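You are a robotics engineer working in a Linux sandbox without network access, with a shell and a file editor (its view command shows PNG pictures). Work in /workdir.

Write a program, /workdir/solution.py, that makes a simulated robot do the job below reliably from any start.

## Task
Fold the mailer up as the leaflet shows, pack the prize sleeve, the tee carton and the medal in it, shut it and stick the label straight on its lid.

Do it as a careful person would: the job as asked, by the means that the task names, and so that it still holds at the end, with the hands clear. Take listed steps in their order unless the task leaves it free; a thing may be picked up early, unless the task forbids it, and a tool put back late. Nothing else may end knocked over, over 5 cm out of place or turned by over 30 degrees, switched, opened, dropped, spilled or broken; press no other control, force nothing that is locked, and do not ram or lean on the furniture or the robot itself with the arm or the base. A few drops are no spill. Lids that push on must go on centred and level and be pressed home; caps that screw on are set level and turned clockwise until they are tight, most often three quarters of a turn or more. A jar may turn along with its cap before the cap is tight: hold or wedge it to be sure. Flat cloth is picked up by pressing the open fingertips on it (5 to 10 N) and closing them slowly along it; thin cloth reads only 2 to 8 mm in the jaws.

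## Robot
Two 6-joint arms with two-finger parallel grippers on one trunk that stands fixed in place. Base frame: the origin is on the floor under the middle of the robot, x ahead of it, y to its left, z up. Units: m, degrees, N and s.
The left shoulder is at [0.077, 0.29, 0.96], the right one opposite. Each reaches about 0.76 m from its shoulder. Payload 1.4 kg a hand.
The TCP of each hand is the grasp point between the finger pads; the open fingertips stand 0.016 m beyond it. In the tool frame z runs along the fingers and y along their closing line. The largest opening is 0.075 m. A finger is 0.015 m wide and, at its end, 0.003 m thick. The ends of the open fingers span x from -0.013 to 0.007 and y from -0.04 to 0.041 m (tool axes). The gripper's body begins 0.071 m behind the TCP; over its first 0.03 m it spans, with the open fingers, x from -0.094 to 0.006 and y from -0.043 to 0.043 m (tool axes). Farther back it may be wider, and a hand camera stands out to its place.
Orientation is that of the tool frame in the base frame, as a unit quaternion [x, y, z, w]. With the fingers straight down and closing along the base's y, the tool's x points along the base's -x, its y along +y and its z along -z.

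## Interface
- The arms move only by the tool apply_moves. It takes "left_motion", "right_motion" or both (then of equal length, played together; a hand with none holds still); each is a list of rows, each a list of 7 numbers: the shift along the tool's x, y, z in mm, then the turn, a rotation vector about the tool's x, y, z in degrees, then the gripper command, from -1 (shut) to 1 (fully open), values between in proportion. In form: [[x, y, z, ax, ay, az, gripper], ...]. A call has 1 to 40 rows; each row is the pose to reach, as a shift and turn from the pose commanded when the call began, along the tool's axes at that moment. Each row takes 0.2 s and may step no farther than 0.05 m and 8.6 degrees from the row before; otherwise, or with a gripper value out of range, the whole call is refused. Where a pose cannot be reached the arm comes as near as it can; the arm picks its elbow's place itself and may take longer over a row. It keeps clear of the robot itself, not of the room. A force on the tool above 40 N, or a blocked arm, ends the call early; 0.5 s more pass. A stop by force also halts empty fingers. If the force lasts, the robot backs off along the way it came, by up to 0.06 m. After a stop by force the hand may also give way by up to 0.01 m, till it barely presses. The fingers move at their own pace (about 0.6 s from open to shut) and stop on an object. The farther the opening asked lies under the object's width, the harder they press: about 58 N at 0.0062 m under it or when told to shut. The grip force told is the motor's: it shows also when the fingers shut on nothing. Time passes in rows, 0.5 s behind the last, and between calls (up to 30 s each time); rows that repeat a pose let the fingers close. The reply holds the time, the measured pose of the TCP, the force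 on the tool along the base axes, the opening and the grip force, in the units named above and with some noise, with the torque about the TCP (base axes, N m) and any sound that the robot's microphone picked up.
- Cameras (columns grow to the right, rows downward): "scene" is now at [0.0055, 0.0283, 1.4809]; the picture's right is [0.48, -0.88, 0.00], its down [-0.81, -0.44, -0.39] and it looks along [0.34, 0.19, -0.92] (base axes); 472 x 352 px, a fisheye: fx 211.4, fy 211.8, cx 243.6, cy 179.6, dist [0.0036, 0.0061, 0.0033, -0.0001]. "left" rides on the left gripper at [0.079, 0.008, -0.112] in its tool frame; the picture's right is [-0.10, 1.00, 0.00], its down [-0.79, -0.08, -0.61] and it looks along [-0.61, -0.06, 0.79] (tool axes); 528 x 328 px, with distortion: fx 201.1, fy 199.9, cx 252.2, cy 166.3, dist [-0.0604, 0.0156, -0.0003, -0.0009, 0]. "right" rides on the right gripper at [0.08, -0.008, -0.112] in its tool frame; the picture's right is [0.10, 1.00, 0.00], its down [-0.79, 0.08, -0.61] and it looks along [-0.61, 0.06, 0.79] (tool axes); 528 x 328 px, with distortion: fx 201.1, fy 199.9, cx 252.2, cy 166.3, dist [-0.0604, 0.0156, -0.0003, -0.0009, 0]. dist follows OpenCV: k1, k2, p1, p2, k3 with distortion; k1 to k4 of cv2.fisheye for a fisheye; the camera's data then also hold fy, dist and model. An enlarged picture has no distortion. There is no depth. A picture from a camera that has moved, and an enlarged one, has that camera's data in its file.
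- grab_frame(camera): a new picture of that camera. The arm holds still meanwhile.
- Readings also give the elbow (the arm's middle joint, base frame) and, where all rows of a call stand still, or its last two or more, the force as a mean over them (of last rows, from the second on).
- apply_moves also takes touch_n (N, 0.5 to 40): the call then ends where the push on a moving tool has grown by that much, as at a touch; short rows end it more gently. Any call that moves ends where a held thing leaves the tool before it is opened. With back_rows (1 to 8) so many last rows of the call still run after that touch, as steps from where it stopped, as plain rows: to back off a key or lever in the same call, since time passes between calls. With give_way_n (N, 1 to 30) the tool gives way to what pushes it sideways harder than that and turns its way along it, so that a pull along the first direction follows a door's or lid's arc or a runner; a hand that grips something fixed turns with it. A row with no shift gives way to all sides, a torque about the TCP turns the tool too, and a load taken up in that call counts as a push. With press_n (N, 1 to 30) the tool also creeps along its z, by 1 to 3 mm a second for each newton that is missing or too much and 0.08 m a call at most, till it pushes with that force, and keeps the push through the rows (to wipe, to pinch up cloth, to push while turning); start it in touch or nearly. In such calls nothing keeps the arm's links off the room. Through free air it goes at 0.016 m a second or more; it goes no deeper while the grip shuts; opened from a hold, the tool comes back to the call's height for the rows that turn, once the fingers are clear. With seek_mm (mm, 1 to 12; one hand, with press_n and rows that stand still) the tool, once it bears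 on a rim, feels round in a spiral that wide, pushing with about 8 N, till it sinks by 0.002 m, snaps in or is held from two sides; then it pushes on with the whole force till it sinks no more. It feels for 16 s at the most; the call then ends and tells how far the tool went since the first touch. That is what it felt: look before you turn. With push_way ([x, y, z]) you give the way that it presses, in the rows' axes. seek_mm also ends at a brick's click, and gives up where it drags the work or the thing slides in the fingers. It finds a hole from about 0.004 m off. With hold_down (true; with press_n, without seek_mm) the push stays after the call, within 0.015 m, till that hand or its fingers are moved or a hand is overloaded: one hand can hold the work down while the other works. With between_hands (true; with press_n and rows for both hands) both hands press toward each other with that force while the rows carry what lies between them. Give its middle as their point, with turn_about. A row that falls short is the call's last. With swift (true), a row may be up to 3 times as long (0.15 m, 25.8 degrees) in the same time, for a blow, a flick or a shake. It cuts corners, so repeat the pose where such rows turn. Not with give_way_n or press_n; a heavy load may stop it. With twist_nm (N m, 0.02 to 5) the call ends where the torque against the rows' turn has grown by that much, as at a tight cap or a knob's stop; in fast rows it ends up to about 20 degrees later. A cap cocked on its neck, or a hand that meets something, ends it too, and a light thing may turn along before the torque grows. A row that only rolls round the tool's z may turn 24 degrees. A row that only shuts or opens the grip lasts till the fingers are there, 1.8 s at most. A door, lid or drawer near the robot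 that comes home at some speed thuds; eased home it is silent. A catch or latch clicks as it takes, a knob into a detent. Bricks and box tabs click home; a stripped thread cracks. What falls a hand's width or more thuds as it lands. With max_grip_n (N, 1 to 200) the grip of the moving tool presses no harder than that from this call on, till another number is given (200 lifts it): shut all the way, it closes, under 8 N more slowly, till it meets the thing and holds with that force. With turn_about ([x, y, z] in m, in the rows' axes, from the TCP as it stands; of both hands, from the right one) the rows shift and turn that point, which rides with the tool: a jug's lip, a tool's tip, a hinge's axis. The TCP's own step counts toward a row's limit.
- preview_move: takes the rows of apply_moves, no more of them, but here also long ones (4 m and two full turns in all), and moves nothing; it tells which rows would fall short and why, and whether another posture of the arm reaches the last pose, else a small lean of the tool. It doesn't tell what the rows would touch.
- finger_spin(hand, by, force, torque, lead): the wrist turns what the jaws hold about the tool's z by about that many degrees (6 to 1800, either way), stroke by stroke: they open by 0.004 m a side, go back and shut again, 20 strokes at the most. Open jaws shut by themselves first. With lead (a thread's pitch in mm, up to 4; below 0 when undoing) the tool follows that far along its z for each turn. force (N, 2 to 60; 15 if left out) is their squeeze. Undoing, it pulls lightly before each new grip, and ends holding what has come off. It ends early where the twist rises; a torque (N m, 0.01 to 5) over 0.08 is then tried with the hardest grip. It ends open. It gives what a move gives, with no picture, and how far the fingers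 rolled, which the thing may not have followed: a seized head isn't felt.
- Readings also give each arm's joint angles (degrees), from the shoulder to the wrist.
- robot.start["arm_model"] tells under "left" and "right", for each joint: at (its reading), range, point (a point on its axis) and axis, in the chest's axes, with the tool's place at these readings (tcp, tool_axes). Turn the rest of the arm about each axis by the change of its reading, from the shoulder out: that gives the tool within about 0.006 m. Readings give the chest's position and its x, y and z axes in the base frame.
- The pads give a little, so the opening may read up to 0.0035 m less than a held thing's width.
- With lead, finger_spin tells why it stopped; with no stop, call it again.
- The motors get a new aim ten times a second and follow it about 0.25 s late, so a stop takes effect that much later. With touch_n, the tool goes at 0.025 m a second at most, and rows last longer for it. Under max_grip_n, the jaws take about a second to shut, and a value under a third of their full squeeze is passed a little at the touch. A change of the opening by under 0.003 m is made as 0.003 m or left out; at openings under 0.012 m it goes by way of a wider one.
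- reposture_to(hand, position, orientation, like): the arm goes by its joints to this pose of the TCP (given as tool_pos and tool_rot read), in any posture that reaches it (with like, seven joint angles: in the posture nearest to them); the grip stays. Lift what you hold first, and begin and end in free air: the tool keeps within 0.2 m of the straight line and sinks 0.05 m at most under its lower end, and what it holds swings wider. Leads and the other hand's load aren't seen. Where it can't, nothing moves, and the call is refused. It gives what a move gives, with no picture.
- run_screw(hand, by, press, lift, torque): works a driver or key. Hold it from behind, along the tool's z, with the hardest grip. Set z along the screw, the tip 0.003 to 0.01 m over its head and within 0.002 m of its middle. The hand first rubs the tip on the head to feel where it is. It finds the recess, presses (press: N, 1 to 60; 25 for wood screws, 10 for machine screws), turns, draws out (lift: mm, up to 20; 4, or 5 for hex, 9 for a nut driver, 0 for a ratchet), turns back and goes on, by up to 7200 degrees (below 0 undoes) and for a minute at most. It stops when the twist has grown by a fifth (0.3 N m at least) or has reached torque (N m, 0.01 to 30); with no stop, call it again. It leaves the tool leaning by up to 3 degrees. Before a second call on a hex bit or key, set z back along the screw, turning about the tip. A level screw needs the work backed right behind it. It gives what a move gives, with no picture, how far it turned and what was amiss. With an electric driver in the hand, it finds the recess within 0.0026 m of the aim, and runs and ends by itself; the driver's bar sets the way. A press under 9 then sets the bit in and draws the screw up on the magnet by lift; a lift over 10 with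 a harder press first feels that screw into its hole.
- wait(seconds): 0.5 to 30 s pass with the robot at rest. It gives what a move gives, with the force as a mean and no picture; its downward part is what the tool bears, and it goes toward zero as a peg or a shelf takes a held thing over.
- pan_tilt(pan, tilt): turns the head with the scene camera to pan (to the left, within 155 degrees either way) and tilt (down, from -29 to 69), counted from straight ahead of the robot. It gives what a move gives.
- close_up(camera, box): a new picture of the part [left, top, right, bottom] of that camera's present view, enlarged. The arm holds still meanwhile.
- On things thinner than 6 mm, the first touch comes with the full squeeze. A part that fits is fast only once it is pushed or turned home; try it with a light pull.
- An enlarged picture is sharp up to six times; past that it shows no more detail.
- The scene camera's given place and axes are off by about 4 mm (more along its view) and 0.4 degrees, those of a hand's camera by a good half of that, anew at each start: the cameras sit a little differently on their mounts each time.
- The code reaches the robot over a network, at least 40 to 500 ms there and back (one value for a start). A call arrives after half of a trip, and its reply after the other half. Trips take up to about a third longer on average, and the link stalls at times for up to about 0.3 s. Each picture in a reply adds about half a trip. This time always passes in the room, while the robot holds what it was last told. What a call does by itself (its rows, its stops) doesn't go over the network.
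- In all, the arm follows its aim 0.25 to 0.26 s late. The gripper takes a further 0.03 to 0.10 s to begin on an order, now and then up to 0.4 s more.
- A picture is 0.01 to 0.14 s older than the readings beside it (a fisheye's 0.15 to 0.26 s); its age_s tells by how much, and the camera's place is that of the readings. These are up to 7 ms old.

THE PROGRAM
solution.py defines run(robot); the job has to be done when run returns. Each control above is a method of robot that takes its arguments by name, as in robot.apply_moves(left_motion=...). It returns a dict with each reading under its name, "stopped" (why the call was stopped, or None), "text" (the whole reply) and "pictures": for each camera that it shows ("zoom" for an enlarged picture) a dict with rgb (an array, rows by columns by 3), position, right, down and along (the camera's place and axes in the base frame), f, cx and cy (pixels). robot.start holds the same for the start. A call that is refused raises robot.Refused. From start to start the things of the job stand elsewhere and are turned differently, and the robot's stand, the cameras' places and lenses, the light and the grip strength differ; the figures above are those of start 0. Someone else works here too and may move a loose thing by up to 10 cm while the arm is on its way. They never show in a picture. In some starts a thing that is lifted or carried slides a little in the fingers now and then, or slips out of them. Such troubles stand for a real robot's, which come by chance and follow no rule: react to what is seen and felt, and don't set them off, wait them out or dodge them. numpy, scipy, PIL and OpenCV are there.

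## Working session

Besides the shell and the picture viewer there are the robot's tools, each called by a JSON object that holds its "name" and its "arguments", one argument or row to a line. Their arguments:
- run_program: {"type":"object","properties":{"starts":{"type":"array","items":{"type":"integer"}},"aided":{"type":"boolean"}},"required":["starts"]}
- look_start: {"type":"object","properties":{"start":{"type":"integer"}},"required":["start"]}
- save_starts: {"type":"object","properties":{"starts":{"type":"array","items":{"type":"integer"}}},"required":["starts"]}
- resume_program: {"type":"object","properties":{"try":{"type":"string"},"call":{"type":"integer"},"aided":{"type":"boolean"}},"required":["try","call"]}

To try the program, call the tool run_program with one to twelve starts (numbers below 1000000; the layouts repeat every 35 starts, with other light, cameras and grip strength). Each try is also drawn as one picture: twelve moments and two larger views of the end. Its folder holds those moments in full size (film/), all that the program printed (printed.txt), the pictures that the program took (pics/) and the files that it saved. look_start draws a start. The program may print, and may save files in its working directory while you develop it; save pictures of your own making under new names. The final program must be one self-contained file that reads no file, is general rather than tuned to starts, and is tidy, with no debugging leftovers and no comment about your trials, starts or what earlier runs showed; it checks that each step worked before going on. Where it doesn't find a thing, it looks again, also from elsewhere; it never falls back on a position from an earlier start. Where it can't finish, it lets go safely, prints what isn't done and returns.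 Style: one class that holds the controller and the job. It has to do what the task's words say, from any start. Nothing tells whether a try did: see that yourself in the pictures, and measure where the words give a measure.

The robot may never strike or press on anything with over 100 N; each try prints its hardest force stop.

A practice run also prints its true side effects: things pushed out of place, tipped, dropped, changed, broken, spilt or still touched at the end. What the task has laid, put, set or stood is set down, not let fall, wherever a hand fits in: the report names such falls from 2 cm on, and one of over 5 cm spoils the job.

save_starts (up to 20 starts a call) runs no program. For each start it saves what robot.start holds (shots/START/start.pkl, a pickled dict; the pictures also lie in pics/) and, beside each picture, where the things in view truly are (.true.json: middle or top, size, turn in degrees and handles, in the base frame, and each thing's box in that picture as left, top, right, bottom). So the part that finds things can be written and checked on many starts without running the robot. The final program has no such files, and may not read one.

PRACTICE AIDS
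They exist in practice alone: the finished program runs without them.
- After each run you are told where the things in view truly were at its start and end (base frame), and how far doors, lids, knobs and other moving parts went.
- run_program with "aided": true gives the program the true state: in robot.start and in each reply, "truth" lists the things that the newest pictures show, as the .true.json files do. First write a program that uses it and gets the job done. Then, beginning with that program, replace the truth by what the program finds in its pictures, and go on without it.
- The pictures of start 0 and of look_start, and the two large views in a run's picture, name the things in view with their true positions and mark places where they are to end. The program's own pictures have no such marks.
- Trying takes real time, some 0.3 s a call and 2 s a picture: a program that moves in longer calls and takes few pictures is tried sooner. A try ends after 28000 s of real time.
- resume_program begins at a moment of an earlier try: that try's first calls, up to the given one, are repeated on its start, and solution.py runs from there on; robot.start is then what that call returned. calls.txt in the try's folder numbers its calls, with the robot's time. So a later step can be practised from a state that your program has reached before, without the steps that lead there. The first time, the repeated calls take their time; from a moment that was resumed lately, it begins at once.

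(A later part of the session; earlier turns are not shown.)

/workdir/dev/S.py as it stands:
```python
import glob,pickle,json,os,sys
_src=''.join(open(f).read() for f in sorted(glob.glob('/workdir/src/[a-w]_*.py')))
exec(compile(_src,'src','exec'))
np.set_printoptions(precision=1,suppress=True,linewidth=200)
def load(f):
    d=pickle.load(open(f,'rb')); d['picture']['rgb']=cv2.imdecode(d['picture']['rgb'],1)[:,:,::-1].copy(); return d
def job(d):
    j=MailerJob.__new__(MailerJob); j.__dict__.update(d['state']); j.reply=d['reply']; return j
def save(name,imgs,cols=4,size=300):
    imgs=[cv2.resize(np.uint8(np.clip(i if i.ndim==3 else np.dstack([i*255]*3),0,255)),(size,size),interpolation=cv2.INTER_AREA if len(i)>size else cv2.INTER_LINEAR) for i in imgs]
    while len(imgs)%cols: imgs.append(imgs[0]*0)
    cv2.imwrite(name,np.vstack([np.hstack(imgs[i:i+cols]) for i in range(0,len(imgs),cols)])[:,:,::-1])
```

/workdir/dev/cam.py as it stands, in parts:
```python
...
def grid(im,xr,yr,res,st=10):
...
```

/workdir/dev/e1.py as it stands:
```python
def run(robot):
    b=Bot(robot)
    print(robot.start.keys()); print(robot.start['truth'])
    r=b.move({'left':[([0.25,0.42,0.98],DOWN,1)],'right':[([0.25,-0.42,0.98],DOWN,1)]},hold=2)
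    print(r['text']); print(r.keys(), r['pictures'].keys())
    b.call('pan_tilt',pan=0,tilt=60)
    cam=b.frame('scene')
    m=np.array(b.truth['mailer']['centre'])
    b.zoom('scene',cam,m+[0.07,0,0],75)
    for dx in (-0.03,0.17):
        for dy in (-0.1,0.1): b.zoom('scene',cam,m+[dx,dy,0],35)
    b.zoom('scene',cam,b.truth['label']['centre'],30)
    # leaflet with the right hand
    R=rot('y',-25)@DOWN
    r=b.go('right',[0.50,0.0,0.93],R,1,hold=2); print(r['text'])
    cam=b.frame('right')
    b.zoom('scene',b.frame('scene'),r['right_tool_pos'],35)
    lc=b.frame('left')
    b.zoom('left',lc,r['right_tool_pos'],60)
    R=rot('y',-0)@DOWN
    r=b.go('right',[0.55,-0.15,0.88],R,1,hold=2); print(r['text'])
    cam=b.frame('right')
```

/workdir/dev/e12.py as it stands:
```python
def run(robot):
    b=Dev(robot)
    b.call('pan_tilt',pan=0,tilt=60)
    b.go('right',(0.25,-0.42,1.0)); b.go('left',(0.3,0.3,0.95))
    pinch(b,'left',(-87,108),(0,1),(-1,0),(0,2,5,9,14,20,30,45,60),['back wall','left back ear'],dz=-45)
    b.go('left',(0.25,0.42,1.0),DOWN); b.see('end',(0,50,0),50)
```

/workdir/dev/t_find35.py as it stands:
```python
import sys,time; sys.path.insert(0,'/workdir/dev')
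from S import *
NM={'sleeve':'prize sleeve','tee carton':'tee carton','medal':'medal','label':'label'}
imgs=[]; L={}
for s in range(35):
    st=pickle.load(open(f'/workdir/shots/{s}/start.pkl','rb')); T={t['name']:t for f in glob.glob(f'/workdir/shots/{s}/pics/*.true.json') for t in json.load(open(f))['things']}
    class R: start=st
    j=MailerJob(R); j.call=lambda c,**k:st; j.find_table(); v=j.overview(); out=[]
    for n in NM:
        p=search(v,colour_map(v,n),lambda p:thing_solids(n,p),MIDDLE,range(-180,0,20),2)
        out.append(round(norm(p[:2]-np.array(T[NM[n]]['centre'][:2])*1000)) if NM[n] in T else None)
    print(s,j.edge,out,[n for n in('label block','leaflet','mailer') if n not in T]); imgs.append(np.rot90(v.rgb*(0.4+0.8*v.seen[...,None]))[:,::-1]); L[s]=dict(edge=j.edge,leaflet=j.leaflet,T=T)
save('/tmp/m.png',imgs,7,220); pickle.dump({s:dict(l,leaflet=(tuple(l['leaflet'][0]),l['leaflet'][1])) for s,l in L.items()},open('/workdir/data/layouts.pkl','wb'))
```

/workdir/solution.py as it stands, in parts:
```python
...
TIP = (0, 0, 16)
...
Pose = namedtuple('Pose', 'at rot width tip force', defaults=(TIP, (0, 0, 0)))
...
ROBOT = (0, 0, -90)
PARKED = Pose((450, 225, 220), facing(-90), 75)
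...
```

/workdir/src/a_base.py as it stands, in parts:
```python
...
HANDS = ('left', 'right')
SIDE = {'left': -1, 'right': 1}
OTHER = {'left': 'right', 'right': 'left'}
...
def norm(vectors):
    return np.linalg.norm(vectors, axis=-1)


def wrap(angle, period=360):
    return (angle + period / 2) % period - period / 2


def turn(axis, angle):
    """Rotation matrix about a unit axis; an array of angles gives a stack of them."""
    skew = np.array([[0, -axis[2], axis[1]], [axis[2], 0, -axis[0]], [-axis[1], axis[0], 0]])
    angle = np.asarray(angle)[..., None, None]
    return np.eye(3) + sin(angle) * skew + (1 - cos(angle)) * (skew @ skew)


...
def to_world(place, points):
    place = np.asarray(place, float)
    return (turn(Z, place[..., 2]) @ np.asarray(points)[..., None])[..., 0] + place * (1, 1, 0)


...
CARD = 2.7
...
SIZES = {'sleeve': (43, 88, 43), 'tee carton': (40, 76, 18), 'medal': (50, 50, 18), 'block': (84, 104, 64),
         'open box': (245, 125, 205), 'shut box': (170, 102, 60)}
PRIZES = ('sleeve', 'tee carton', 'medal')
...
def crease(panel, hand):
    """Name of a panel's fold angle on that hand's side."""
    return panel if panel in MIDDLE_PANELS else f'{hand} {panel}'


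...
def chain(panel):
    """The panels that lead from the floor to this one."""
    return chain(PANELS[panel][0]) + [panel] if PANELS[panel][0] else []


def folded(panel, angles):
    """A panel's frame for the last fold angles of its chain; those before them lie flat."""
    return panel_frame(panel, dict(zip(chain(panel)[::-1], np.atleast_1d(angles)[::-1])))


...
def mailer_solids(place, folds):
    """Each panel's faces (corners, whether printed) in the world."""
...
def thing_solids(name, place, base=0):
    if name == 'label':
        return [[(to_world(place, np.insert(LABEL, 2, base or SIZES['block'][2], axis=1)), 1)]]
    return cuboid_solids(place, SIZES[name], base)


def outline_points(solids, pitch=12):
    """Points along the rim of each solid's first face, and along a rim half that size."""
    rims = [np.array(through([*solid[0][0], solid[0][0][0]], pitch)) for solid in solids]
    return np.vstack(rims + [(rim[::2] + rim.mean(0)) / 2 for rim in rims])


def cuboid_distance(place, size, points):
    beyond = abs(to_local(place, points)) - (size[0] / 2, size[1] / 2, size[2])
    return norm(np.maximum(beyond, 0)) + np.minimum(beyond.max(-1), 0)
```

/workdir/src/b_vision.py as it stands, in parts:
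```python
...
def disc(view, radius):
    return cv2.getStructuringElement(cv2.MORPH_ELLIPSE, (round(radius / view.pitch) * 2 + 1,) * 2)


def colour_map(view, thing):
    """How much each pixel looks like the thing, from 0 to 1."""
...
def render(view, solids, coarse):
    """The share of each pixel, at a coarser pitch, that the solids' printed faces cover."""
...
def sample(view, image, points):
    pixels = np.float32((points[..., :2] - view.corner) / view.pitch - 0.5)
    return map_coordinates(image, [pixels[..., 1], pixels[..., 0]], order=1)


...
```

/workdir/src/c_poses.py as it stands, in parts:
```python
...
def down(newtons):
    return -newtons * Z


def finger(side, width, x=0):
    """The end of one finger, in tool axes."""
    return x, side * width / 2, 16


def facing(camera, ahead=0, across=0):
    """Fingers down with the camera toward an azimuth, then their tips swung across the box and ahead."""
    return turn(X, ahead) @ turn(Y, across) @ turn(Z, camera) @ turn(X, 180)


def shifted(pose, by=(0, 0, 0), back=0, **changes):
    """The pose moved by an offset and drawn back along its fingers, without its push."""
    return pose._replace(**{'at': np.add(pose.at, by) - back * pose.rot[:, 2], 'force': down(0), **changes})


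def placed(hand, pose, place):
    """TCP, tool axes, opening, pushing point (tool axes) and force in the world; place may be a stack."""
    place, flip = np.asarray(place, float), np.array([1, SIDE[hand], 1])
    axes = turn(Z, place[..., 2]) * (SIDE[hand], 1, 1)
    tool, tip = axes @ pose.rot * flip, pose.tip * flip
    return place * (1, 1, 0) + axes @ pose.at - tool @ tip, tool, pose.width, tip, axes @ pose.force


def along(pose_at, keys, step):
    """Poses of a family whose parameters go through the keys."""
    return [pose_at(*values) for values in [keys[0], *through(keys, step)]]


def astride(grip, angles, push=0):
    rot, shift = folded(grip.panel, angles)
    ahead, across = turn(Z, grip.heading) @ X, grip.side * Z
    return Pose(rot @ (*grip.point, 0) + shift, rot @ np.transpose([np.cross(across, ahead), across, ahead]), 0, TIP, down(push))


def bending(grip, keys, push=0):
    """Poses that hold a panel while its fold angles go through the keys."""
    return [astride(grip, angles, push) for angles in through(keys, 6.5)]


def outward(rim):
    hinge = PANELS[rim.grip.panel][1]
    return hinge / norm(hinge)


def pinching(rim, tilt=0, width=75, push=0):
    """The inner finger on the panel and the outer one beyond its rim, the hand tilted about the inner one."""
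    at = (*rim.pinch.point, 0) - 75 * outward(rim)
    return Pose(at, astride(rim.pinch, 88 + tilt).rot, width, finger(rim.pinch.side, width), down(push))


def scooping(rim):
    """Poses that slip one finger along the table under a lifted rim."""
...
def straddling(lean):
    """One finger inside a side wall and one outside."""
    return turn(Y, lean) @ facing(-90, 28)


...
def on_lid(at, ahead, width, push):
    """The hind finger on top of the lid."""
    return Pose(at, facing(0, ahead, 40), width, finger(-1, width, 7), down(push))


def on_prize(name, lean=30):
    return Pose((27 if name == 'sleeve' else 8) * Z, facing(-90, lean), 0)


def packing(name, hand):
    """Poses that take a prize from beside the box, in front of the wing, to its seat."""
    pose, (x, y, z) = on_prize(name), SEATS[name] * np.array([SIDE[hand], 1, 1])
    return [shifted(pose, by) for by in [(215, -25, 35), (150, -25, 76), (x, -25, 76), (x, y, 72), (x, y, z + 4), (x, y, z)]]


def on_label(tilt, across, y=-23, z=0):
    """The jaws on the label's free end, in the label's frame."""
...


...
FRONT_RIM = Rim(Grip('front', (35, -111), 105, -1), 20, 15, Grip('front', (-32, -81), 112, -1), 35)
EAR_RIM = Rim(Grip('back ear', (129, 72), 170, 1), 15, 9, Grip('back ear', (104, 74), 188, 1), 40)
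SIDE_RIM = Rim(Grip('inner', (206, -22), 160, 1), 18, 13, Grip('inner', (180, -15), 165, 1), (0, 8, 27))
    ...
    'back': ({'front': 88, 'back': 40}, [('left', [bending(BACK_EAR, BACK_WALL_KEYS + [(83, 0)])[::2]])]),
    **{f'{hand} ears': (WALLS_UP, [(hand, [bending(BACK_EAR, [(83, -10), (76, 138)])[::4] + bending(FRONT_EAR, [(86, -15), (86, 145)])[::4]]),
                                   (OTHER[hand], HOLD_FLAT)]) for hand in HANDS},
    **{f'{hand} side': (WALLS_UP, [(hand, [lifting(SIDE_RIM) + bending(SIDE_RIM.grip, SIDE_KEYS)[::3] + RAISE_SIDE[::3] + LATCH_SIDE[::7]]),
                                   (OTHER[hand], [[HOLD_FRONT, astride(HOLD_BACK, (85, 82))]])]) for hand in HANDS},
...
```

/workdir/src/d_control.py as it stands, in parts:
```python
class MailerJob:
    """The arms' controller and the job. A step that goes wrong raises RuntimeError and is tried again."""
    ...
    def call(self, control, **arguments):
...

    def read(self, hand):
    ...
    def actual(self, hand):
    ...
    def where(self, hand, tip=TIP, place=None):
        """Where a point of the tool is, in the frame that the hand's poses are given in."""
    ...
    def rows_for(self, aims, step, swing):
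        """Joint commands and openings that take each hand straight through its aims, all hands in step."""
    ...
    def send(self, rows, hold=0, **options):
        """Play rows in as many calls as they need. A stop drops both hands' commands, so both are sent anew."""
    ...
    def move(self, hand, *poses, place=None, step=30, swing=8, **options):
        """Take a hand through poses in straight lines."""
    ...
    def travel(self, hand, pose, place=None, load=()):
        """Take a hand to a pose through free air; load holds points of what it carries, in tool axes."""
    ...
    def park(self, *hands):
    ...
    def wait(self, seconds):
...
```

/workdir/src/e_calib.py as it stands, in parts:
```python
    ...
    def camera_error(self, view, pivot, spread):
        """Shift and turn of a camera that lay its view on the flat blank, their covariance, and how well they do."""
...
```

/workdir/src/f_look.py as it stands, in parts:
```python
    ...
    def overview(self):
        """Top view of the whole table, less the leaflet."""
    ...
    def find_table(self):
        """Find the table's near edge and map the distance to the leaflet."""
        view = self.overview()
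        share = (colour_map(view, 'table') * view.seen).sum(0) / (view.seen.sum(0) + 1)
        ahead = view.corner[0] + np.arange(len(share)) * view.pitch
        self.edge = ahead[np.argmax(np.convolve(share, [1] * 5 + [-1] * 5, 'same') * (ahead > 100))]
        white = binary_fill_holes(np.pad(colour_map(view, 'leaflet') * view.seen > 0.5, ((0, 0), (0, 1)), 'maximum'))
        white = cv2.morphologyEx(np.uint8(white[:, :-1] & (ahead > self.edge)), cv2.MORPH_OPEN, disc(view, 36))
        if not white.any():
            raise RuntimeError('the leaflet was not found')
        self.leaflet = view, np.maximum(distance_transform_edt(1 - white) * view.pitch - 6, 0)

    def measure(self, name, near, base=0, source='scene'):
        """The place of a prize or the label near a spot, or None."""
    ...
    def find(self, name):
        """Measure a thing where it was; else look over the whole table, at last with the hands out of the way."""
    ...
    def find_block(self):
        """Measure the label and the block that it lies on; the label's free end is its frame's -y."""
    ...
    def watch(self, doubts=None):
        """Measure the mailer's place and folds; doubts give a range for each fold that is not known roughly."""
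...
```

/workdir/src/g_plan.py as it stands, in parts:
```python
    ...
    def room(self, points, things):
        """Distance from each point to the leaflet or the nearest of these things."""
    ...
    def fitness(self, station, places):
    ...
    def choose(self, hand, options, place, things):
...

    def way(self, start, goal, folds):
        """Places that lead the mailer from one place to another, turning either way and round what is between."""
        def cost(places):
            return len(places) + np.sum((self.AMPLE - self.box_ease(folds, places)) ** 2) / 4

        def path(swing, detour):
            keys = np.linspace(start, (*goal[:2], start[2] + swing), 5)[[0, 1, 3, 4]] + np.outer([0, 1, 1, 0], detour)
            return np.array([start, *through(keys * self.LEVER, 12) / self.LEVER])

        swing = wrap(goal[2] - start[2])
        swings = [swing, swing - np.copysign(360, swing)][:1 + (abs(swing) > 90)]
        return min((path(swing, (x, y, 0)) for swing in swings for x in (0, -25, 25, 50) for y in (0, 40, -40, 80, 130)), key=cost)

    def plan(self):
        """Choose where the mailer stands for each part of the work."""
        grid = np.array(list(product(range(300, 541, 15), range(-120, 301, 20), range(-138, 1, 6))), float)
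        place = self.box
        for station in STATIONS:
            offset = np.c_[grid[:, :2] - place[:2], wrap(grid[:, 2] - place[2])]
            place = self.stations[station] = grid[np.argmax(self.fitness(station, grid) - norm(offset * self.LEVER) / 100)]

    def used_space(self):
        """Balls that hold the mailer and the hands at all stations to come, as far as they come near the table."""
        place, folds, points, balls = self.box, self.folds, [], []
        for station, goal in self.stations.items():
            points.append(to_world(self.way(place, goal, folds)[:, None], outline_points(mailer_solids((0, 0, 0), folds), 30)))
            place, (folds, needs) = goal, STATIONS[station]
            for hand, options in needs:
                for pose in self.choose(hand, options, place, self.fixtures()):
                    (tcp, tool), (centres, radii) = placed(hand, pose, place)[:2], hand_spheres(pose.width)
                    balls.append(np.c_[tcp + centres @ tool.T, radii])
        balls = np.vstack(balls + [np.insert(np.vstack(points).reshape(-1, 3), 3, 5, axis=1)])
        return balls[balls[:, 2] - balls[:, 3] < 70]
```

View /tmp/m.png

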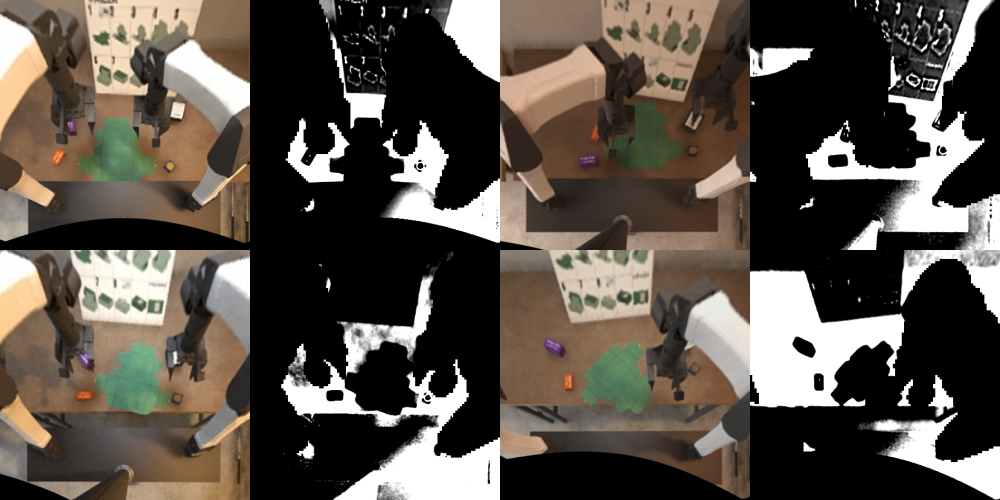

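```bash
cd /workdir && python3 - <<'E'
p='src/f_look.py'; s=open(p).read()
s=s.replace("share = (colour_map(view, 'table') * view.seen).sum(0)","share = (np.maximum(colour_map(view, 'table'), colour_map(view, 'mailer')) * view.seen).sum(0)")
open(p,'w').write(s)
p='src/g_plan.py'; s=open(p).read()
s=s.replace("""            offset = np.c_[grid[:, :2] - place[:2], wrap(grid[:, 2] - place[2])]
            place = self.stations[station] = grid[np.argmax(self.fitness(station, grid) - norm(offset * self.LEVER) / 100)]
""","""            far = self.apart(grid, place)
            place = self.stations[station] = grid[np.argmax(self.fitness(station, grid) - far / 100 - (far > 0))]
""")
s=s.replace('''    def way(self''','''    def apart(self, a, b):
        return norm(wrap(np.subtract(a, b), np.array([1e4, 1e4, 360])) * self.LEVER)

    def way(self''')
open(p,'w').write(s)
E
cat > src/h_hands.py <<'E'
    # ------------------------------------------------------------ taking and letting go

    def approach(self, hand, pose):
        """Bring a hand near the mailer, and see that the mailer has stayed where it was meanwhile."""
        self.travel(hand, pose)
        view = self.view('scene', outline_points(mailer_solids(self.box, self.folds)), 45, 2)
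        colour, shape = colour_map(view, 'mailer') * view.seen, render(view, mailer_solids(self.box, self.folds), 1) * view.seen
        if cv2.erode(np.uint8(abs(colour - shape) > 0.5), disc(view, 7)).sum() > 250 + 150 * len(self.packed):
            raise RuntimeError('the mailer was moved')

    def clamp(self, hand, pose, thickness=CARD, newtons=200, place=None):
        """Shut the jaws at a pose, on something of that thickness."""
        self.move(hand, pose, place=place, step=8, hold=2 if newtons > 50 else 5, max_grip_n=newtons)
        self.check_grip(hand, thickness)

    def check_grip(self, hand, thickness=CARD):
        if abs(self.width(hand) - thickness) > 1.7 + thickness / 15:
            raise RuntimeError(f'the {hand} hand holds {self.width(hand):.1f} mm instead of {thickness} mm')

    def take(self, hand, pose, opening=36, back=32, rise=45, **grip):
        ready = shifted(pose, back=back, width=opening)
        self.approach(hand, shifted(ready, rise * Z))
        self.move(hand, ready, shifted(pose, width=opening), step=20, hold=1)
        self.clamp(hand, pose, **grip)

    def release(self, hand, opening=24, back=32, rise=50):
        """Stop pushing, open the jaws where they are, draw them off and park."""
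        tcp, tool, width, tip, _ = self.aim[hand]
        opening, off = max(opening, width), tcp - back * tool[:, 2]
        keys = [(tcp, width), (tcp, opening), (tcp, opening), (off + 0.35 * rise * Z, opening), (off + rise * Z, opening)]
        self.send(self.rows_for({hand: [(at, tool, jaws, tip, np.zeros(3)) for at, jaws in keys]}, 25, 8), max_grip_n=200)
        self.park(hand)

    def let_go(self):
        """Free both hands from whatever they are at, first the one that is not holding the work."""
        for hand in sorted(HANDS, key=lambda hand: norm(self.aim[hand][4])):
            if norm(self.aim[hand][0] - placed(hand, PARKED, ROBOT)[0]) > 1:
                self.aim[hand] = (*self.actual(hand), *self.aim[hand][2:4], np.zeros(3))
                self.release(hand, min(self.width(hand) + 20, 75))

    def hold_flat(self, hand):
        """Hold the blank down by this hand's side panel."""
        pose = self.choose(hand, HOLD_FLAT, self.box, self.things)[0]
        self.approach(hand, shifted(pose, 70 * Z))
        self.move(hand, shifted(pose, 10 * Z), shifted(pose, 5 * Z), pose, shifted(pose, force=down(3)), shifted(pose, force=down(12)))

    # ------------------------------------------------------------ moving the mailer and the prizes

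    def push(self, places):
        """Slide the flat blank through these places under the fingertips of both hands."""
        middles, swings = to_world(places, 15 * Y), places[:, 2] - (places[0, 2] + places[-1, 2]) / 2
        frames, aims = np.c_[middles[:, :2], swings - 90], {}
        for hand in HANDS:
            options = [[Pose(100 * X, facing(camera, ahead, 15), 0)] for camera in (-50, -90) for ahead in (10, -5, 25)]
            pose = self.choose(hand, options, frames, self.things)[0]
            self.travel(hand, shifted(pose, 70 * Z), frames[0])
            path = [placed(hand, pose, frame) for frame in frames]
            steps = np.diff([aim[0] for aim in path], axis=0)
            pushes = [(*aim[:4], down(5) + 3 * step / (norm(step) + 1)) for aim, step in zip(path[1:], steps)]
            landing = [shifted(pose, height * Z) for height in (70, 40, 15, 8, 3, 0)] + [shifted(pose, force=down(5))] * 2
            aims[hand] = [placed(hand, pose, frames[0]) for pose in landing] + pushes + pushes[-1:] \
                + [placed(hand, pose, frames[-1]) for pose in landing[::-1]]
        self.approach(hand, self.pose_of(hand))
        self.send(self.rows_for(aims, 31, 8))
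        self.park(*HANDS)

    def pose_of(self, hand):
        """The hand's present aim as a pose in the mailer's frame."""
        tcp, tool, width = self.aim[hand][:3]
        axes = turn(Z, self.box[2]) * (SIDE[hand], 1, 1)
        return Pose((tcp - self.box * (1, 1, 0)) @ axes, axes.T @ tool * (1, SIDE[hand], 1), width, (0, 0, 0))

    def carry(self, hand, poses, station):
        """Slide the mailer to a station by a panel in the jaws, while the hand goes through the poses."""
        places = self.way(self.box, self.stations[station], self.folds)
        count = max(len(places), len(poses))
        aims = [placed(hand, poses[(i + 1) * (len(poses) - 1) // count], places[(i + 1) * (len(places) - 1) // count]) for i in range(count)]
        self.send(self.rows_for({hand: aims}, 14, 5), hold=2)
        self.box = self.stations[station].copy()
        self.check_grip(hand)

    def at_station(self, station):
        here, there = self.fitness(station, [self.box, self.stations[station]])
        far = self.apart(self.box, self.stations[station])
        return far < 12 or (far < 45 and here > there - 3.5)

    def stage(self, station):
        """Bring the mailer to a station, with the prizes out of the way."""
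        self.clear_way(station)
        for _ in range(7):
            if self.at_station(station):
                return
            places = self.way(self.box, self.stations[station], self.folds)
            if self.folds['front'] < 45:
                strokes = int(np.ptp(places[:, 2]) // 62) + 1
                self.push(places[:len(places) // strokes + 1])
            else:
                hand = max(HANDS, key=lambda hand: self.ease(hand, [HOLD_FRONT], places, self.things).min())
                self.take(hand, HOLD_FRONT, 40)
                self.carry(hand, [HOLD_FRONT], station)
                self.release(hand, 30)
            self.box = self.box if self.folds['front'] >= 45 else places[min(len(places) // strokes, len(places) - 1)]
            self.watch()
        raise RuntimeError('the mailer could not be slid into place')

    def prize_grip(self, name, place, leans, things):
        """The easiest way to take a prize at a place: its ease, the hand, the lean and the prize's frame."""
        frames = np.add(place, np.outer(range(0, 360, 90 if name == 'medal' else 180), Z))
        things, ways = {other: at for other, at in things.items() if other != name}, []
        for hand, lean in product(HANDS, leans):
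            pose = shifted(on_prize(name, lean), width=SIZES[name][0] + 24)
            ease = self.ease(hand, [pose, shifted(pose, (0, -20, 65))], frames, things)
            ways.append((ease.max() - abs(lean - 30) / 30 - SIDE[hand] * place[1] / 1000, hand, lean, frames[ease.argmax()]))
        return max(ways, key=lambda way: way[0])

    def pick(self, name, hand, lean, frame):
        """Lift a prize a little; gives its outline in tool axes."""
        pose = on_prize(name, lean)
        ready = shifted(pose, width=SIZES[name][0] + 24)
        self.travel(hand, shifted(ready, (0, -20, 65)), frame)
        seen = self.measure(name, frame, source=hand)
        if seen is None or norm(seen[:2] - frame[:2]) > 10:
            raise RuntimeError(f'the {name} was moved')
        frame = np.r_[(frame[:2] + seen[:2]) / 2, frame[2]]
        self.move(hand, shifted(ready, 30 * Z), ready, place=frame, step=15, hold=1)
        self.clamp(hand, pose, SIZES[name][0] - 1, 10, frame)
        self.move(hand, shifted(pose, 25 * Z), place=frame)
        del self.things[name]
        tcp, tool = placed(hand, pose, frame)[:2]
        return (outline_points(thing_solids(name, frame), 30) * (1, 1, 0) - tcp) @ tool

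    def set_down(self, name, hand, pose, place, slack):
        self.check_grip(hand, SIZES[name][0] - 1)
        self.move(hand, shifted(pose, 4 * Z), shifted(pose, force=down(1.5)), place=place, step=10, hold=2)
        self.release(hand, self.width(hand) + slack, 15, 80)

    def shift(self, name, used):
        """Put a prize on a free spot, from which it is easily packed."""
        _, hand, lean, frame = self.prize_grip(name, self.find(name), (30, 15, 45, 0, 58), self.things)
        view = self.overview()
        bare = distance_transform_edt(colour_map(view, 'table') * view.seen + render(view, thing_solids(name, frame), 1) > 0.5)
        spots = np.array(list(product(range(240, 640, 20), range(-560, 561, 20), (-120, -90, -60))), float)
        spots = spots[sample(view, bare, spots) * view.pitch > 55]
        things = {other: at for other, at in self.things.items() if other != name}
        poses = [shifted(on_prize(name, angle), by, width=75) for angle in (lean, 30) for by in (0, (0, -20, 65))]
        gaps = np.array([np.min(cuboid_distance(spot, SIZES[name], used[:, :3]) - used[:, 3]) for spot in spots])
        gaps = np.minimum(gaps - 10, self.room(spots * (1, 1, 0), things) - 65)
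        ease = np.minimum(self.ease(hand, poses, spots, dict(things, **{'open box': self.stations['packing']})), gaps / 2)
        spot = spots[np.argmax(ease - self.apart(spots, frame) / 200)]
        self.travel(hand, shifted(on_prize(name, lean), 25 * Z), spot, self.pick(name, hand, lean, frame))
        self.things[name] = spot
        self.set_down(name, hand, on_prize(name, lean), spot, 20)

    def clear_way(self, station):
        """Move those prizes that lie where the work goes on from this station, or that are awkward to pack."""
        loose = [name for name in PRIZES if name not in self.packed]
        view = self.overview()
        for name in loose:
            shape = render(view, thing_solids(name, self.things[name]), 1) * view.seen if name in self.things else None
            if shape is None or np.sum(shape * colour_map(view, name)) < 0.25 * np.sum(shape):
                self.find(name)
        used = self.used_space(station)
        for name in sorted(loose, key=lambda name: self.things[name][0]):
            place, things = self.things[name], {**self.things, 'open box': self.stations['packing']}
            if np.min(cuboid_distance(place, SIZES[name], used[:, :3]) - used[:, 3]) < (10 if station == 'front' else 0) \
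                    or self.prize_grip(name, place, [30], things)[0] < 2:
                self.shift(name, used)

E
cat > src/i_steps.py <<'E'
    # ------------------------------------------------------------ folding

    def angles(self, hand, panel):
        return [self.folds[crease(name, hand)] for name in chain(panel)]

    def expect(self, hand, panel, angles):
        self.folds.update(zip([crease(name, hand) for name in chain(panel)], angles))

    def pinch(self, hand, rim):
        """Press one finger on a flat panel, catch its rim with the other, and tilt the hand to bend the rim up."""
        level = pinching(rim)
        middle = level._replace(at=level.at + 37.5 * outward(rim) - Z, tip=TIP)
        self.approach(hand, shifted(level, 70 * Z))
        self.move(hand, shifted(level, 10 * Z), shifted(level, 5 * Z), middle, shifted(middle, force=down(3)),
                  shifted(middle, force=down(rim.press)), hold=1, max_grip_n=200)
        self.move(hand, shifted(middle, force=down(rim.press), width=67), hold=1)
        self.move(hand, shifted(middle, force=down(rim.press), width=0), max_grip_n=rim.squeeze)
        first = self.width(hand)
        pivot = self.where(hand, finger(rim.pinch.side, first)) * (1, 1, 0)
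        for tilt in (4, 15, 30):
            self.move(hand, pinching(rim, tilt, self.width(hand), rim.press)._replace(at=pivot, width=0), swing=2.5)
            if self.width(hand) < first - 8 - 0.3 * tilt:
                break
        self.move(hand, *(pinching(rim, tilt, 75, push)._replace(at=pivot) for push in (12, 12, 0)),
                  pinching(rim, tilt / 2)._replace(at=pivot + 70 * Z))
        self.park(hand)

    def lift(self, hand, rim):
        """Get a panel that lies flat, or nearly, into the jaws; gives its fold angles there."""
        panel = rim.grip.panel
        for count in range(7):
            rot, shift = folded(panel, self.angles(hand, panel))
            height = (rot @ ((*rim.pinch.point, 0) - 5 * outward(rim)) + shift)[2] - CARD / 2
            if sum(self.angles(hand, panel)) > 30:
                self.take(hand, astride(rim.grip, self.angles(hand, panel)), 30)
                return self.angles(hand, panel)
            if height > max(10 - count, 6):
                path = scooping(rim)
                self.approach(hand, path[0])
                self.move(hand, *path[1:], step=9, hold=1)
                self.clamp(hand, astride(rim.grip, rim.angles))
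                return rim.angles
            self.pinch(hand, rim)
            self.watch({crease(panel, hand): (0, 32)})
        raise RuntimeError(f'the {crease(panel, hand)} panel would not lift')

    def bend(self, hand, grip, keys, push, dwell=0):
        self.move(hand, *bending(grip, keys, push), hold=2)
        self.check_grip(hand)
        if dwell:
            self.wait(dwell)

    def fold_front(self, hand='left'):
        self.stage('front')
        self.hold_flat(OTHER[hand])
        start = self.lift(hand, FRONT_RIM)
        self.release(OTHER[hand], 0)
        self.bend(hand, FRONT_RIM.grip, [np.ravel(start), [150]], 6, 20)
        self.bend(hand, FRONT_RIM.grip, [150, 86], 2)
        self.folds['front'] = 86
        self.carry(hand, [astride(FRONT_RIM.grip, 86)], 'ear')
        self.release(hand, 30)

    def fold_handle(self, hand='left'):
        """Bend up one back ear, as a handle for the back wall."""
        self.stage('ear')
        self.hold_flat(OTHER[hand])
        start = np.ravel(self.lift(hand, EAR_RIM))[-1]
        self.bend(hand, EAR_RIM.grip, [start, 112], 3, 6)
        self.bend(hand, EAR_RIM.grip, [112, 65], 1)
        self.expect(hand, 'back ear', (0, 65))
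        self.release(hand)
        self.release(OTHER[hand], 0)

    def fold_back(self, hand='left'):
        start = self.angles(hand, 'back ear')
        self.stage('ear' if start[0] < 40 else 'back')
        self.take(hand, astride(BACK_EAR, start), 30)
        if start[0] < 40:
            self.bend(hand, BACK_EAR, [start, (35, 65)], 4)
            self.expect(hand, 'back ear', (35, 65))
            self.carry(hand, bending(BACK_EAR, [(35, 65), BACK_WALL_KEYS[0]], 1), 'back')
        self.bend(hand, BACK_EAR, BACK_WALL_KEYS if start[0] < 40 else [start] + BACK_WALL_KEYS[2:], 6, 20)
        self.bend(hand, BACK_EAR, [BACK_WALL_KEYS[-1], (83, 0)], 2)
        self.expect(hand, 'back ear', (83, 0))
        self.carry(hand, [astride(BACK_EAR, (83, 0))], 'left ears')
        self.release(hand)

    def fold_ears(self, hand):
        self.stage(f'{hand} ears')
        self.hold_flat(OTHER[hand])
        for grip, wall, most in ((BACK_EAR, 76, 138), (FRONT_EAR, 86, 145)):
            start = self.angles(hand, grip.panel)
            if start[1] < 70:
                self.take(hand, astride(grip, start))
                self.bend(hand, grip, [start, (wall, 60), (wall, most)], 1, 6)
                self.bend(hand, grip, [(wall, most), (wall, 88)], 0)
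                self.folds[crease(grip.panel, hand)] = 82
                self.release(hand, 20, 40, 70)
        self.release(OTHER[hand], 0)

    def fold_side(self, hand):
        """Bend a side up, roll its inner panel over the ears into the box, and press its tab into the floor's slot."""
        holder, station = OTHER[hand], f'{hand} side'
        self.clear_way(station)
        self.take(holder, HOLD_FRONT, 40)
        self.carry(holder, [HOLD_FRONT], station)
        self.move(holder, shifted(HOLD_FRONT, force=down(12)), hold=1)
        self.folds['front'] = 88
        self.watch()
        if self.folds[f'{hand} outer'] < 25:
            self.bend(hand, SIDE_RIM.grip, [self.lift(hand, SIDE_RIM)] + SIDE_KEYS[1:], 1.5)
            self.expect(hand, 'inner', (34, 2, 15))
            self.release(hand, 40, 55, 20)
        if self.folds['back'] < 86.5 and self.folds[f'{holder} outer'] < 45:
            self.release(holder, 30)
            self.watch()
            start = self.angles(holder, 'back ear')
            self.take(holder, astride(HOLD_BACK, start), 30)
            self.bend(holder, HOLD_BACK, [start, (90, start[1])], 6)
            self.folds['back'] = 90
        self.watch()
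        self.approach(hand, shifted(RAISE_SIDE[0], (45, 0, 60)))
        self.move(hand, shifted(RAISE_SIDE[0], (35, 0, 10)), *RAISE_SIDE, step=20, hold=1)
        self.expect(hand, 'inner', (90, 90, 90))
        self.move(hand, *ROLL_SIDE, step=10, swing=3, hold=2)
        self.move(hand, *PULL_SIDE, hold=2, max_grip_n=45)
        wall = Pose((80, -4, 9), straddling(-1), 0)
        self.clamp(hand, wall, 9, 20)
        self.release(holder, 26, 25, 60)
        self.move(hand, *LATCH_SIDE, hold=3)
        self.move(hand, LATCH_SIDE[-1]._replace(width=30, tip=finger(1, 22), force=down(0)), shifted(wall, 5 * Z, width=60),
                  shifted(wall, (0, -6, 76), width=60), max_grip_n=200)
        self.park(hand)

    # ------------------------------------------------------------ packing and shutting

    def pack(self, name):
        self.watch()
        self.stage('packing')
        _, hand, lean, frame = self.prize_grip(name, self.find(name), [30], {**self.things, 'open box': self.box})
        path = packing(name, hand)
        self.travel(hand, path[0], load=self.pick(name, hand, lean, frame))
        self.check_grip(hand, SIZES[name][0] - 1)
        self.move(hand, *path[1:-2], step=35, hold=1)
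        self.set_down(name, hand, path[-1], self.box, 7)
        self.packed.append(name)

    def fold_wing(self, hand):
        self.stage('packing')
        self.take(OTHER[hand], HOLD_SIDE, 26, 30, 30, thickness=9, newtons=20)
        self.move(OTHER[hand], shifted(HOLD_SIDE, force=down(6)))
        self.approach(hand, shifted(PUSH_WING[0], (60, -30, 30)))
        self.move(hand, shifted(PUSH_WING[0], (45, 0, 15)), *PUSH_WING, hold=1)
        self.move(hand, *SQUEEZE_WING, hold=3, max_grip_n=15)
        self.wait(8)
        self.folds[f'{hand} wing'] = 82
        self.move(hand, *LEAVE_WING, max_grip_n=200)
        self.park(hand)
        self.release(OTHER[hand], 22, 20, 60)

    def fold_flap(self, hand='right'):
        self.stage('lid')
        start = self.angles(hand, 'flap')
        self.take(hand, astride(FLAP_END, start), 44, 65, 0)
        self.bend(hand, FLAP_END, [start, (88, -7, 95)], 3, 5)
        self.bend(hand, FLAP_END, [(88, -7, 95), (88, 0, 55)], 1)
        self.expect(hand, 'flap', (89, 0, 50))
        self.release(hand, 24, 75, 0)

    def shut_lid(self, hand='right'):
        """Curl the flap under the lid, bring it down behind the front wall and press the lid home."""
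        first = TUCK_FLAP[0]
        self.approach(hand, shifted(first, (70, -10, 35)))
        self.move(hand, shifted(first, (30, 5, 28)), shifted(first, (0, 4, 10)), first, step=12, hold=1, max_grip_n=20)
        self.move(hand, *TUCK_FLAP, hold=2)
        self.expect(hand, 'flap', (90, 90, 90))
        spot = self.where(hand, finger(-1, 32, 7))
        self.move(hand, *along(partial(on_lid, spot), [(42, 32, 5), (10, 40, 4), (0, 64, 4)], 6), hold=2)
        for rise in (2, 5, 8, 11, 14):  # the flap springs forward off the prizes, and then the lid can sink
            self.move(hand, on_lid(spot + rise * Z, 0, 64, 1), hold=3)
            self.move(hand, on_lid(spot - 14 * Z, 0, 64, 3), step=5, hold=2)
            if self.where(hand, finger(-1, 64, 7))[2] < spot[2] - 7:
                self.move(hand, on_lid((18, spot[1] - 6, 57), -3, 64, 12), step=5, hold=3)
                self.wait(5)
                break
        self.release(hand, 64, 20, 70)

    def stick_label(self):
        self.watch()
        label = self.find_block()
        seat = np.r_[to_world(self.box, LABEL_SEAT)[:2], self.box[2]]
        things, ways = {'shut box': self.box}, []
        for hand, tilt, across in product(HANDS, (60, 50, 40), (0, 15, -15, 30, -30)):
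            poses = [on_label(tilt, across), on_label(tilt, across, -70, 20), on_label(tilt, across, -15, 60)]
            ease = self.ease(hand, poses, label, things)[0], self.ease(hand, poses, seat, self.things)[0]
            ways.append((min(*ease, 7) + tilt / 10 - abs(across) / 15, hand, partial(on_label, tilt, across)))
        _, hand, pose = max(ways, key=lambda way: way[0])
        self.travel(hand, shifted(pose(-75, 20), width=30), label)
        self.move(hand, shifted(pose(-55, 3), width=30), shifted(pose(-18, 3), width=30), place=label, step=12, hold=2)
        self.move(hand, pose(), place=label, hold=4, max_grip_n=200)
        self.move(hand, pose(-21, 20), pose(-15, 40), pose(-15, 70), place=label, step=6, hold=1)
        self.travel(hand, pose(-16, 60), seat)
        self.move(hand, pose(-16, 27), pose(-21, 13), pose(-23, 2), place=seat, step=5, hold=2)
        presser = shifted(HOLD_LABEL, (SIDE[OTHER[hand]] * LABEL_SEAT[0] + 5) * X)
        self.travel(OTHER[hand], shifted(presser, (25, 0, 55)))
        self.move(OTHER[hand], shifted(presser, 12 * Z), presser, presser._replace(force=HOLD_LABEL.force), step=10, hold=2)
        opened = [shifted(pose(y, z), width=16, tip=finger(1, 16)) for y, z in ((-23, 2), (-23, 2), (-23, 2), (-50, 5), (-85, 20))]
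        self.move(hand, *opened, place=seat, step=6)
        self.park(hand)
        self.release(OTHER[hand], 0)

    # ------------------------------------------------------------ the job

    def survey(self):
        self.call('pan_tilt', pan=0, tilt=60)
        self.park(*sorted(HANDS, key=lambda hand: SIDE[hand] * self.read(hand)[0][1]))
        self.leaflet = None
        self.find_table()
        self.watch()
        view = self.view('scene', outline_points(mailer_solids(self.box, {})), 35)
        self.scene_error += self.camera_error(view, view.eye, [4, 4, 6, 0.4, 0.4, 0.4])[0]
        for name in PRIZES:
            self.find(name)
        self.find_block()
        self.plan()

    def fold(self, action, goals, doubts):
        """Do a folding action unless the goals' folds have their least angles, and look at what came of it."""
        def short():
            return [name for name, least in goals.items() if self.folds[name] < least]

        if short():
            try:
                action()
            finally:
                self.let_go()
                self.watch(doubts)
        if short():
            raise RuntimeError(f'the {" and ".join(short())} fold did not stay')

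    def steps(self):
        def fold(action, least, *names, doubts=None):
            return partial(self.fold, action, dict.fromkeys(names, least), {**dict.fromkeys(names, (-15, 105)), **(doubts or {})})

        steps = {'finding the things': self.survey}
        steps.update({f'calibrating the {hand} arm': partial(self.calibrate, hand) for hand in HANDS})
        steps['folding the front wall'] = fold(self.fold_front, 72, 'front')
        steps['bending a back ear'] = fold(self.fold_handle, 45, 'left back ear')
        steps['folding the back wall'] = fold(self.fold_back, 68, 'back', doubts={'left back ear': (-20, 80)})
        for hand in HANDS:
            steps[f'folding the {hand} ears'] = fold(partial(self.fold_ears, hand), 66, f'{hand} back ear', f'{hand} front ear')
        for hand in HANDS:
            steps[f'folding the {hand} side wall'] = fold(partial(self.fold_side, hand), 72, *(f'{hand} {name}' for name in chain('inner')))
        steps.update({f'packing the {name}': partial(self.pack, name) for name in PRIZES})
        steps.update({f'folding the {hand} wing': fold(partial(self.fold_wing, hand), 72, f'{hand} wing') for hand in HANDS})
        steps['folding the flap'] = fold(self.fold_flap, 38, 'flap')
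        steps['shutting the lid'] = fold(self.shut_lid, 80, 'lid', doubts={'flap': (30, 120)})
        steps['sticking the label on'] = self.stick_label
        return steps

    def attempt(self, step):
        """Do a step, again if it goes wrong; gives what went wrong at last, or None."""
        for _ in range(4):
            try:
                self.let_go()
                return step()
            except (RuntimeError, self.robot.Refused) as error:
                trouble = error
        self.let_go()
        return trouble

    def run(self):
        steps = self.steps()
        for index, name in enumerate(steps):
            trouble = self.attempt(steps[name])
            if trouble:
                print(f'Gave up {name}: {trouble}. Not done: {", ".join(list(steps)[index:])}.')
                return
        print('The mailer is folded, packed, shut and labelled.')


def run(robot):
    MailerJob(robot).run()
E
python3 - <<'E'
p='/workdir/src/g_plan.py'; s=open(p).read()
s=s.replace("def used_space(self):","def used_space(self, first):").replace("at all stations to come, as far","from a station on, as far").replace("in self.stations.items():\n            points","in list(self.stations.items())[list(STATIONS).index(first):]:\n            points")
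open(p,'w').write(s)
E
python3 dev/t_find35.py | cut -d' ' -f1,2 | tr '\n' ';'; (python3 dev/t_plan.py $(seq 0 17) > /tmp/p1.txt & python3 dev/t_plan.py $(seq 18 34) > /tmp/p2.txt; wait); cat /tmp/p1.txt /tmp/p2.txt | sed 's/=9//g'
```

```text
0 270.0;1 273.0;2 195.0;3 192.0;4 276.0;5 276.0;6 228.0;7 273.0;8 231.0;9 279.0;10 312.0;11 222.0;12 273.0;13 213.0;14 267.0;15 270.0;16 225.0;17 228.0;18 267.0;19 222.0;20 183.0;21 321.0;22 222.0;23 321.0;24 273.0;25 231.0;26 228.0;27 225.0;28 315.0;29 219.0;30 174.0;31 186.0;32 315.0;33 222.0;34 312.0;0 270 [ 657 -257] ff(450,120,-24) ee(450,120,-30) bb(495,80,-30) le(465,180,-84) re(375,-20,-72) ls(405,-20,-84) rs(405,-20,-84) pp(405,-20,-84) ll(480,60,-96) way 9 10s
1 273 [ 609 -374] ff(435,-20,-48) ee(390,20,-60) bb(420,20,-84) le(405,60,-102) re(375,-20,-72) ls(405,-20,-84) rs(405,-20,-84) pp(405,-20,-84) ll(480,60,-96) way -2 13s
2 195 [ 518 -278] ff(390,-20,-48) ee(375,0,-54) bb(390,0,-90) le(375,20,-108) re(315,40,-60) ls(345,40,-90) rs(345,40,-84) pp(360,40,-90) ll(390,100,-114) way 0 11s
3 192 [ 415 -304] ff(390,-20,-48) ee(375,0,-54) bb(375,0,-96) le(375,20,-108) re(315,40,-60) ls(345,40,-90) rs(345,100,-84) pp(360,100,-90) ll(390,140,-90) way 0 10s
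4 276 [ 585 -193] ff(435,80,-48) ee(435,80,-48) bb(480,40,-36) le(420,100,-96) re(360,-20,-72) ls(360,-20,-90) rs(360,-20,-90) pp(360,-20,-90) ll(390,60,-126) way 9 14s
5 276 [ 533 -352] ff(435,-20,-48) ee(390,20,-60) bb(420,20,-84) le(405,60,-102) re(375,-20,-72) ls(405,-20,-84) rs(390,-20,-90) pp(390,-20,-90) ll(435,40,-126) way 9 14s
6 228 [ 599 -257] ff(390,-60,-54) ee(360,-20,-54) bb(450,-20,-48) le(405,60,-102) re(345,20,-66) ls(360,20,-90) rs(360,20,-90) pp(360,20,-90) ll(390,80,-120) way 9 16s
7 273 [ 604 -309] ff(405,-40,-54) ee(375,0,-66) bb(390,0,-90) le(375,20,-108) re(375,-60,-78) ls(390,-60,-84) rs(390,-60,-84) pp(390,-60,-84) ll(420,0,-138) way 8 14s
8 231 [ 551 -238] ff(390,-20,-48) ee(375,0,-54) bb(420,20,-84) le(405,60,-102) re(360,-100,-84)=8 ls(360,-100,-90) rs(360,-100,-90) pp(360,-100,-90) ll(420,0,-138) way 3 15s
9 279 [ 596 -170] ff(420,140,-48) ee(420,140,-48) bb(465,140,-72) le(465,180,-84) re(375,-20,-72) ls(405,-20,-84) rs(405,-20,-84) pp(405,-20,-84) ll(480,60,-96) way 9 14s
10 312 [ 623 -293] ff(480,100,-30) ee(465,140,-42) bb(480,160,-66) le(465,180,-84) re(420,-100,-84) ls(420,-100,-84) rs(420,-100,-84) pp(420,-100,-84) ll(540,-20,-108) way 6 13s
11 222 [ 517 -224] ff(420,100,-24) ee(420,100,-36) bb(480,40,-36) le(420,100,-96) re(315,-80,-78)=8 ls(330,-80,-96) rs(345,-80,-90) pp(345,-80,-84) ll(390,20,-138) way 4 13s
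12 273 [ 616 -171] ff(420,60,-48) ee(420,60,-48) bb(480,40,-30) le(420,100,-96) re(375,-20,-72) ls(405,-20,-84) rs(405,-20,-84) pp(405,-20,-84) ll(480,60,-96) way 6 11s
13 213 [ 579 -262] ff(390,-60,-54) ee(360,-20,-54) bb(450,-20,-48) le(405,60,-102) re(390,-100,-84) ls(390,-100,-84) rs(390,-100,-84) pp(390,-100,-84) ll(420,0,-138) way 9 10s
14 267 [ 584 -219] ff(405,0,-48) ee(390,20,-60) bb(420,20,-84) le(405,60,-102) re(375,-60,-78) ls(390,-60,-84) rs(390,-60,-84) pp(390,-60,-84) ll(420,0,-138) way 7 10s
15 270 [ 541 -259] ff(420,-20,-48) ee(390,20,-60) bb(420,20,-84) le(405,60,-102) re(360,-100,-84)=8 ls(360,-100,-90) rs(360,-100,-90) pp(360,-100,-90) ll(420,0,-138) way 8 9s
16 225 [ 585 -289] ff(390,-60,-54) ee(360,-20,-54) bb(450,-20,-48) le(405,60,-102) re(345,20,-66) ls(360,20,-90) rs(360,20,-90) pp(360,20,-90) ll(390,80,-120) way 9 10s
17 228 [ 523 -140] ff(450,120,-24) ee(450,120,-30) bb(495,80,-30) le(465,180,-84) re(375,-100,-84) ls(375,-100,-90) rs(375,-100,-90) pp(375,-100,-90) ll(420,0,-138) way 9 9s
18 267 [ 550 -148] ff(420,120,-48) ee(420,120,-48) bb(465,140,-72) le(465,180,-84) re(405,-100,-84) ls(405,-100,-84) rs(405,-100,-84) pp(405,-100,-84) ll(465,0,-132) way 8 9s
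19 222 [611 -82] ff(420,140,-48) ee(420,140,-48) bb(435,160,-78) le(435,180,-84) re(345,20,-66) ls(360,20,-90) rs(360,20,-90) pp(360,20,-90) ll(390,80,-120) way 0 15s
20 183 [ 393 -256] ff(375,0,-42) ee(375,20,-48) bb(450,-40,-48) le(405,60,-102) re(315,60,-60)=8 ls(345,60,-90) rs(360,160,-90) pp(375,140,-84) ll(375,160,-84) way 0 15s
21 321 [ 652 -351] ff(480,60,-36) ee(465,120,-48)=7 bb(495,140,-66) le(465,180,-84) re(405,-60,-78) ls(405,-60,-84) rs(405,-60,-84) pp(405,-60,-84) ll(510,20,-102) way 9 11s
22 222 [615 -41] ff(405,160,-42) ee(405,160,-42) bb(420,180,-78) le(435,180,-84) re(345,20,-66) ls(360,20,-90) rs(360,20,-90) pp(360,20,-90) ll(390,80,-120) way 9 10s
23 321 [ 666 -242] ff(480,80,-36) ee(465,120,-48)=7 bb(495,140,-66) le(465,180,-84) re(405,-60,-78) ls(405,-60,-84) rs(405,-60,-84) pp(405,-60,-84) ll(510,20,-102) way 5 9s
24 273 [ 533 -161] ff(420,140,-48) ee(420,140,-48) bb(465,140,-72) le(465,180,-84) re(375,-100,-84) ls(375,-100,-90) rs(375,-100,-90) pp(375,-100,-90) ll(420,0,-138) way 9 11s
25 231 [ 482 -241] ff(405,20,-48) ee(390,20,-48) bb(450,-20,-48) le(405,60,-102) re(315,-60,-78)=3 ls(330,-60,-96) rs(345,-60,-90) pp(345,-60,-84) ll(390,40,-132) way 4 13s
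26 228 [609 -69] ff(420,140,-18) ee(420,160,-30) bb(480,180,-66) le(465,180,-84) re(345,20,-66) ls(360,20,-90) rs(360,20,-90) pp(360,20,-90) ll(390,80,-120) way 0 12s
27 225 [ 565 -189] ff(420,40,-48) ee(405,40,-48) bb(480,40,-36) le(420,100,-96) re(330,-40,-72) ls(360,-40,-90) rs(360,-40,-90) pp(360,-40,-90) ll(390,40,-132) way 7 11s
28 315 [ 580 -141] ff(465,100,-42) ee(465,140,-42) bb(480,160,-66) le(465,180,-84) re(420,-100,-84) ls(420,-100,-84) rs(420,-100,-84) pp(420,-100,-84) ll(510,0,-120) way -8 13s
29 219 [ 581 -297] ff(390,-60,-54) ee(360,-20,-54) bb(390,-20,-90) le(375,20,-108) re(345,20,-66) ls(360,20,-90) rs(360,20,-90) pp(360,20,-90) ll(390,80,-120) way 1 16s
30 174 [ 530 -265] ff(360,40,-36) ee(375,40,-48) bb(405,40,-90) le(405,60,-102) re(315,40,-60) ls(345,40,-90) rs(345,40,-84) pp(360,40,-90) ll(390,100,-114) way 0 13s
31 186 [ 473 -356] ff(390,-60,-54) ee(360,-20,-54) bb(435,-60,-54) le(375,20,-108) re(345,20,-66) ls(360,20,-90) rs(360,20,-90) pp(360,20,-90) ll(390,80,-120) way 9 16s
32 315 [ 580 -181] ff(465,100,-42) ee(465,140,-42) bb(480,160,-66) le(465,180,-84) re(405,-100,-84) ls(405,-100,-84) rs(405,-100,-84) pp(405,-100,-84) ll(510,20,-102) way 9 13s
33 222 [ 426 -250] ff(420,60,-48) ee(420,60,-48) bb(465,0,-36) le(405,60,-102) re(330,80,-60)=4 ls(360,100,-84) rs(360,140,-90) pp(360,140,-90) ll(360,160,-90) way 4 15s
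34 312 [ 580 -232] ff(465,20,-42) ee(450,100,-48) bb(465,120,-72) le(435,140,-90) re(405,-100,-84) ls(405,-100,-84) rs(405,-100,-84) pp(405,-100,-84) ll(510,20,-102) way 9 13s
```

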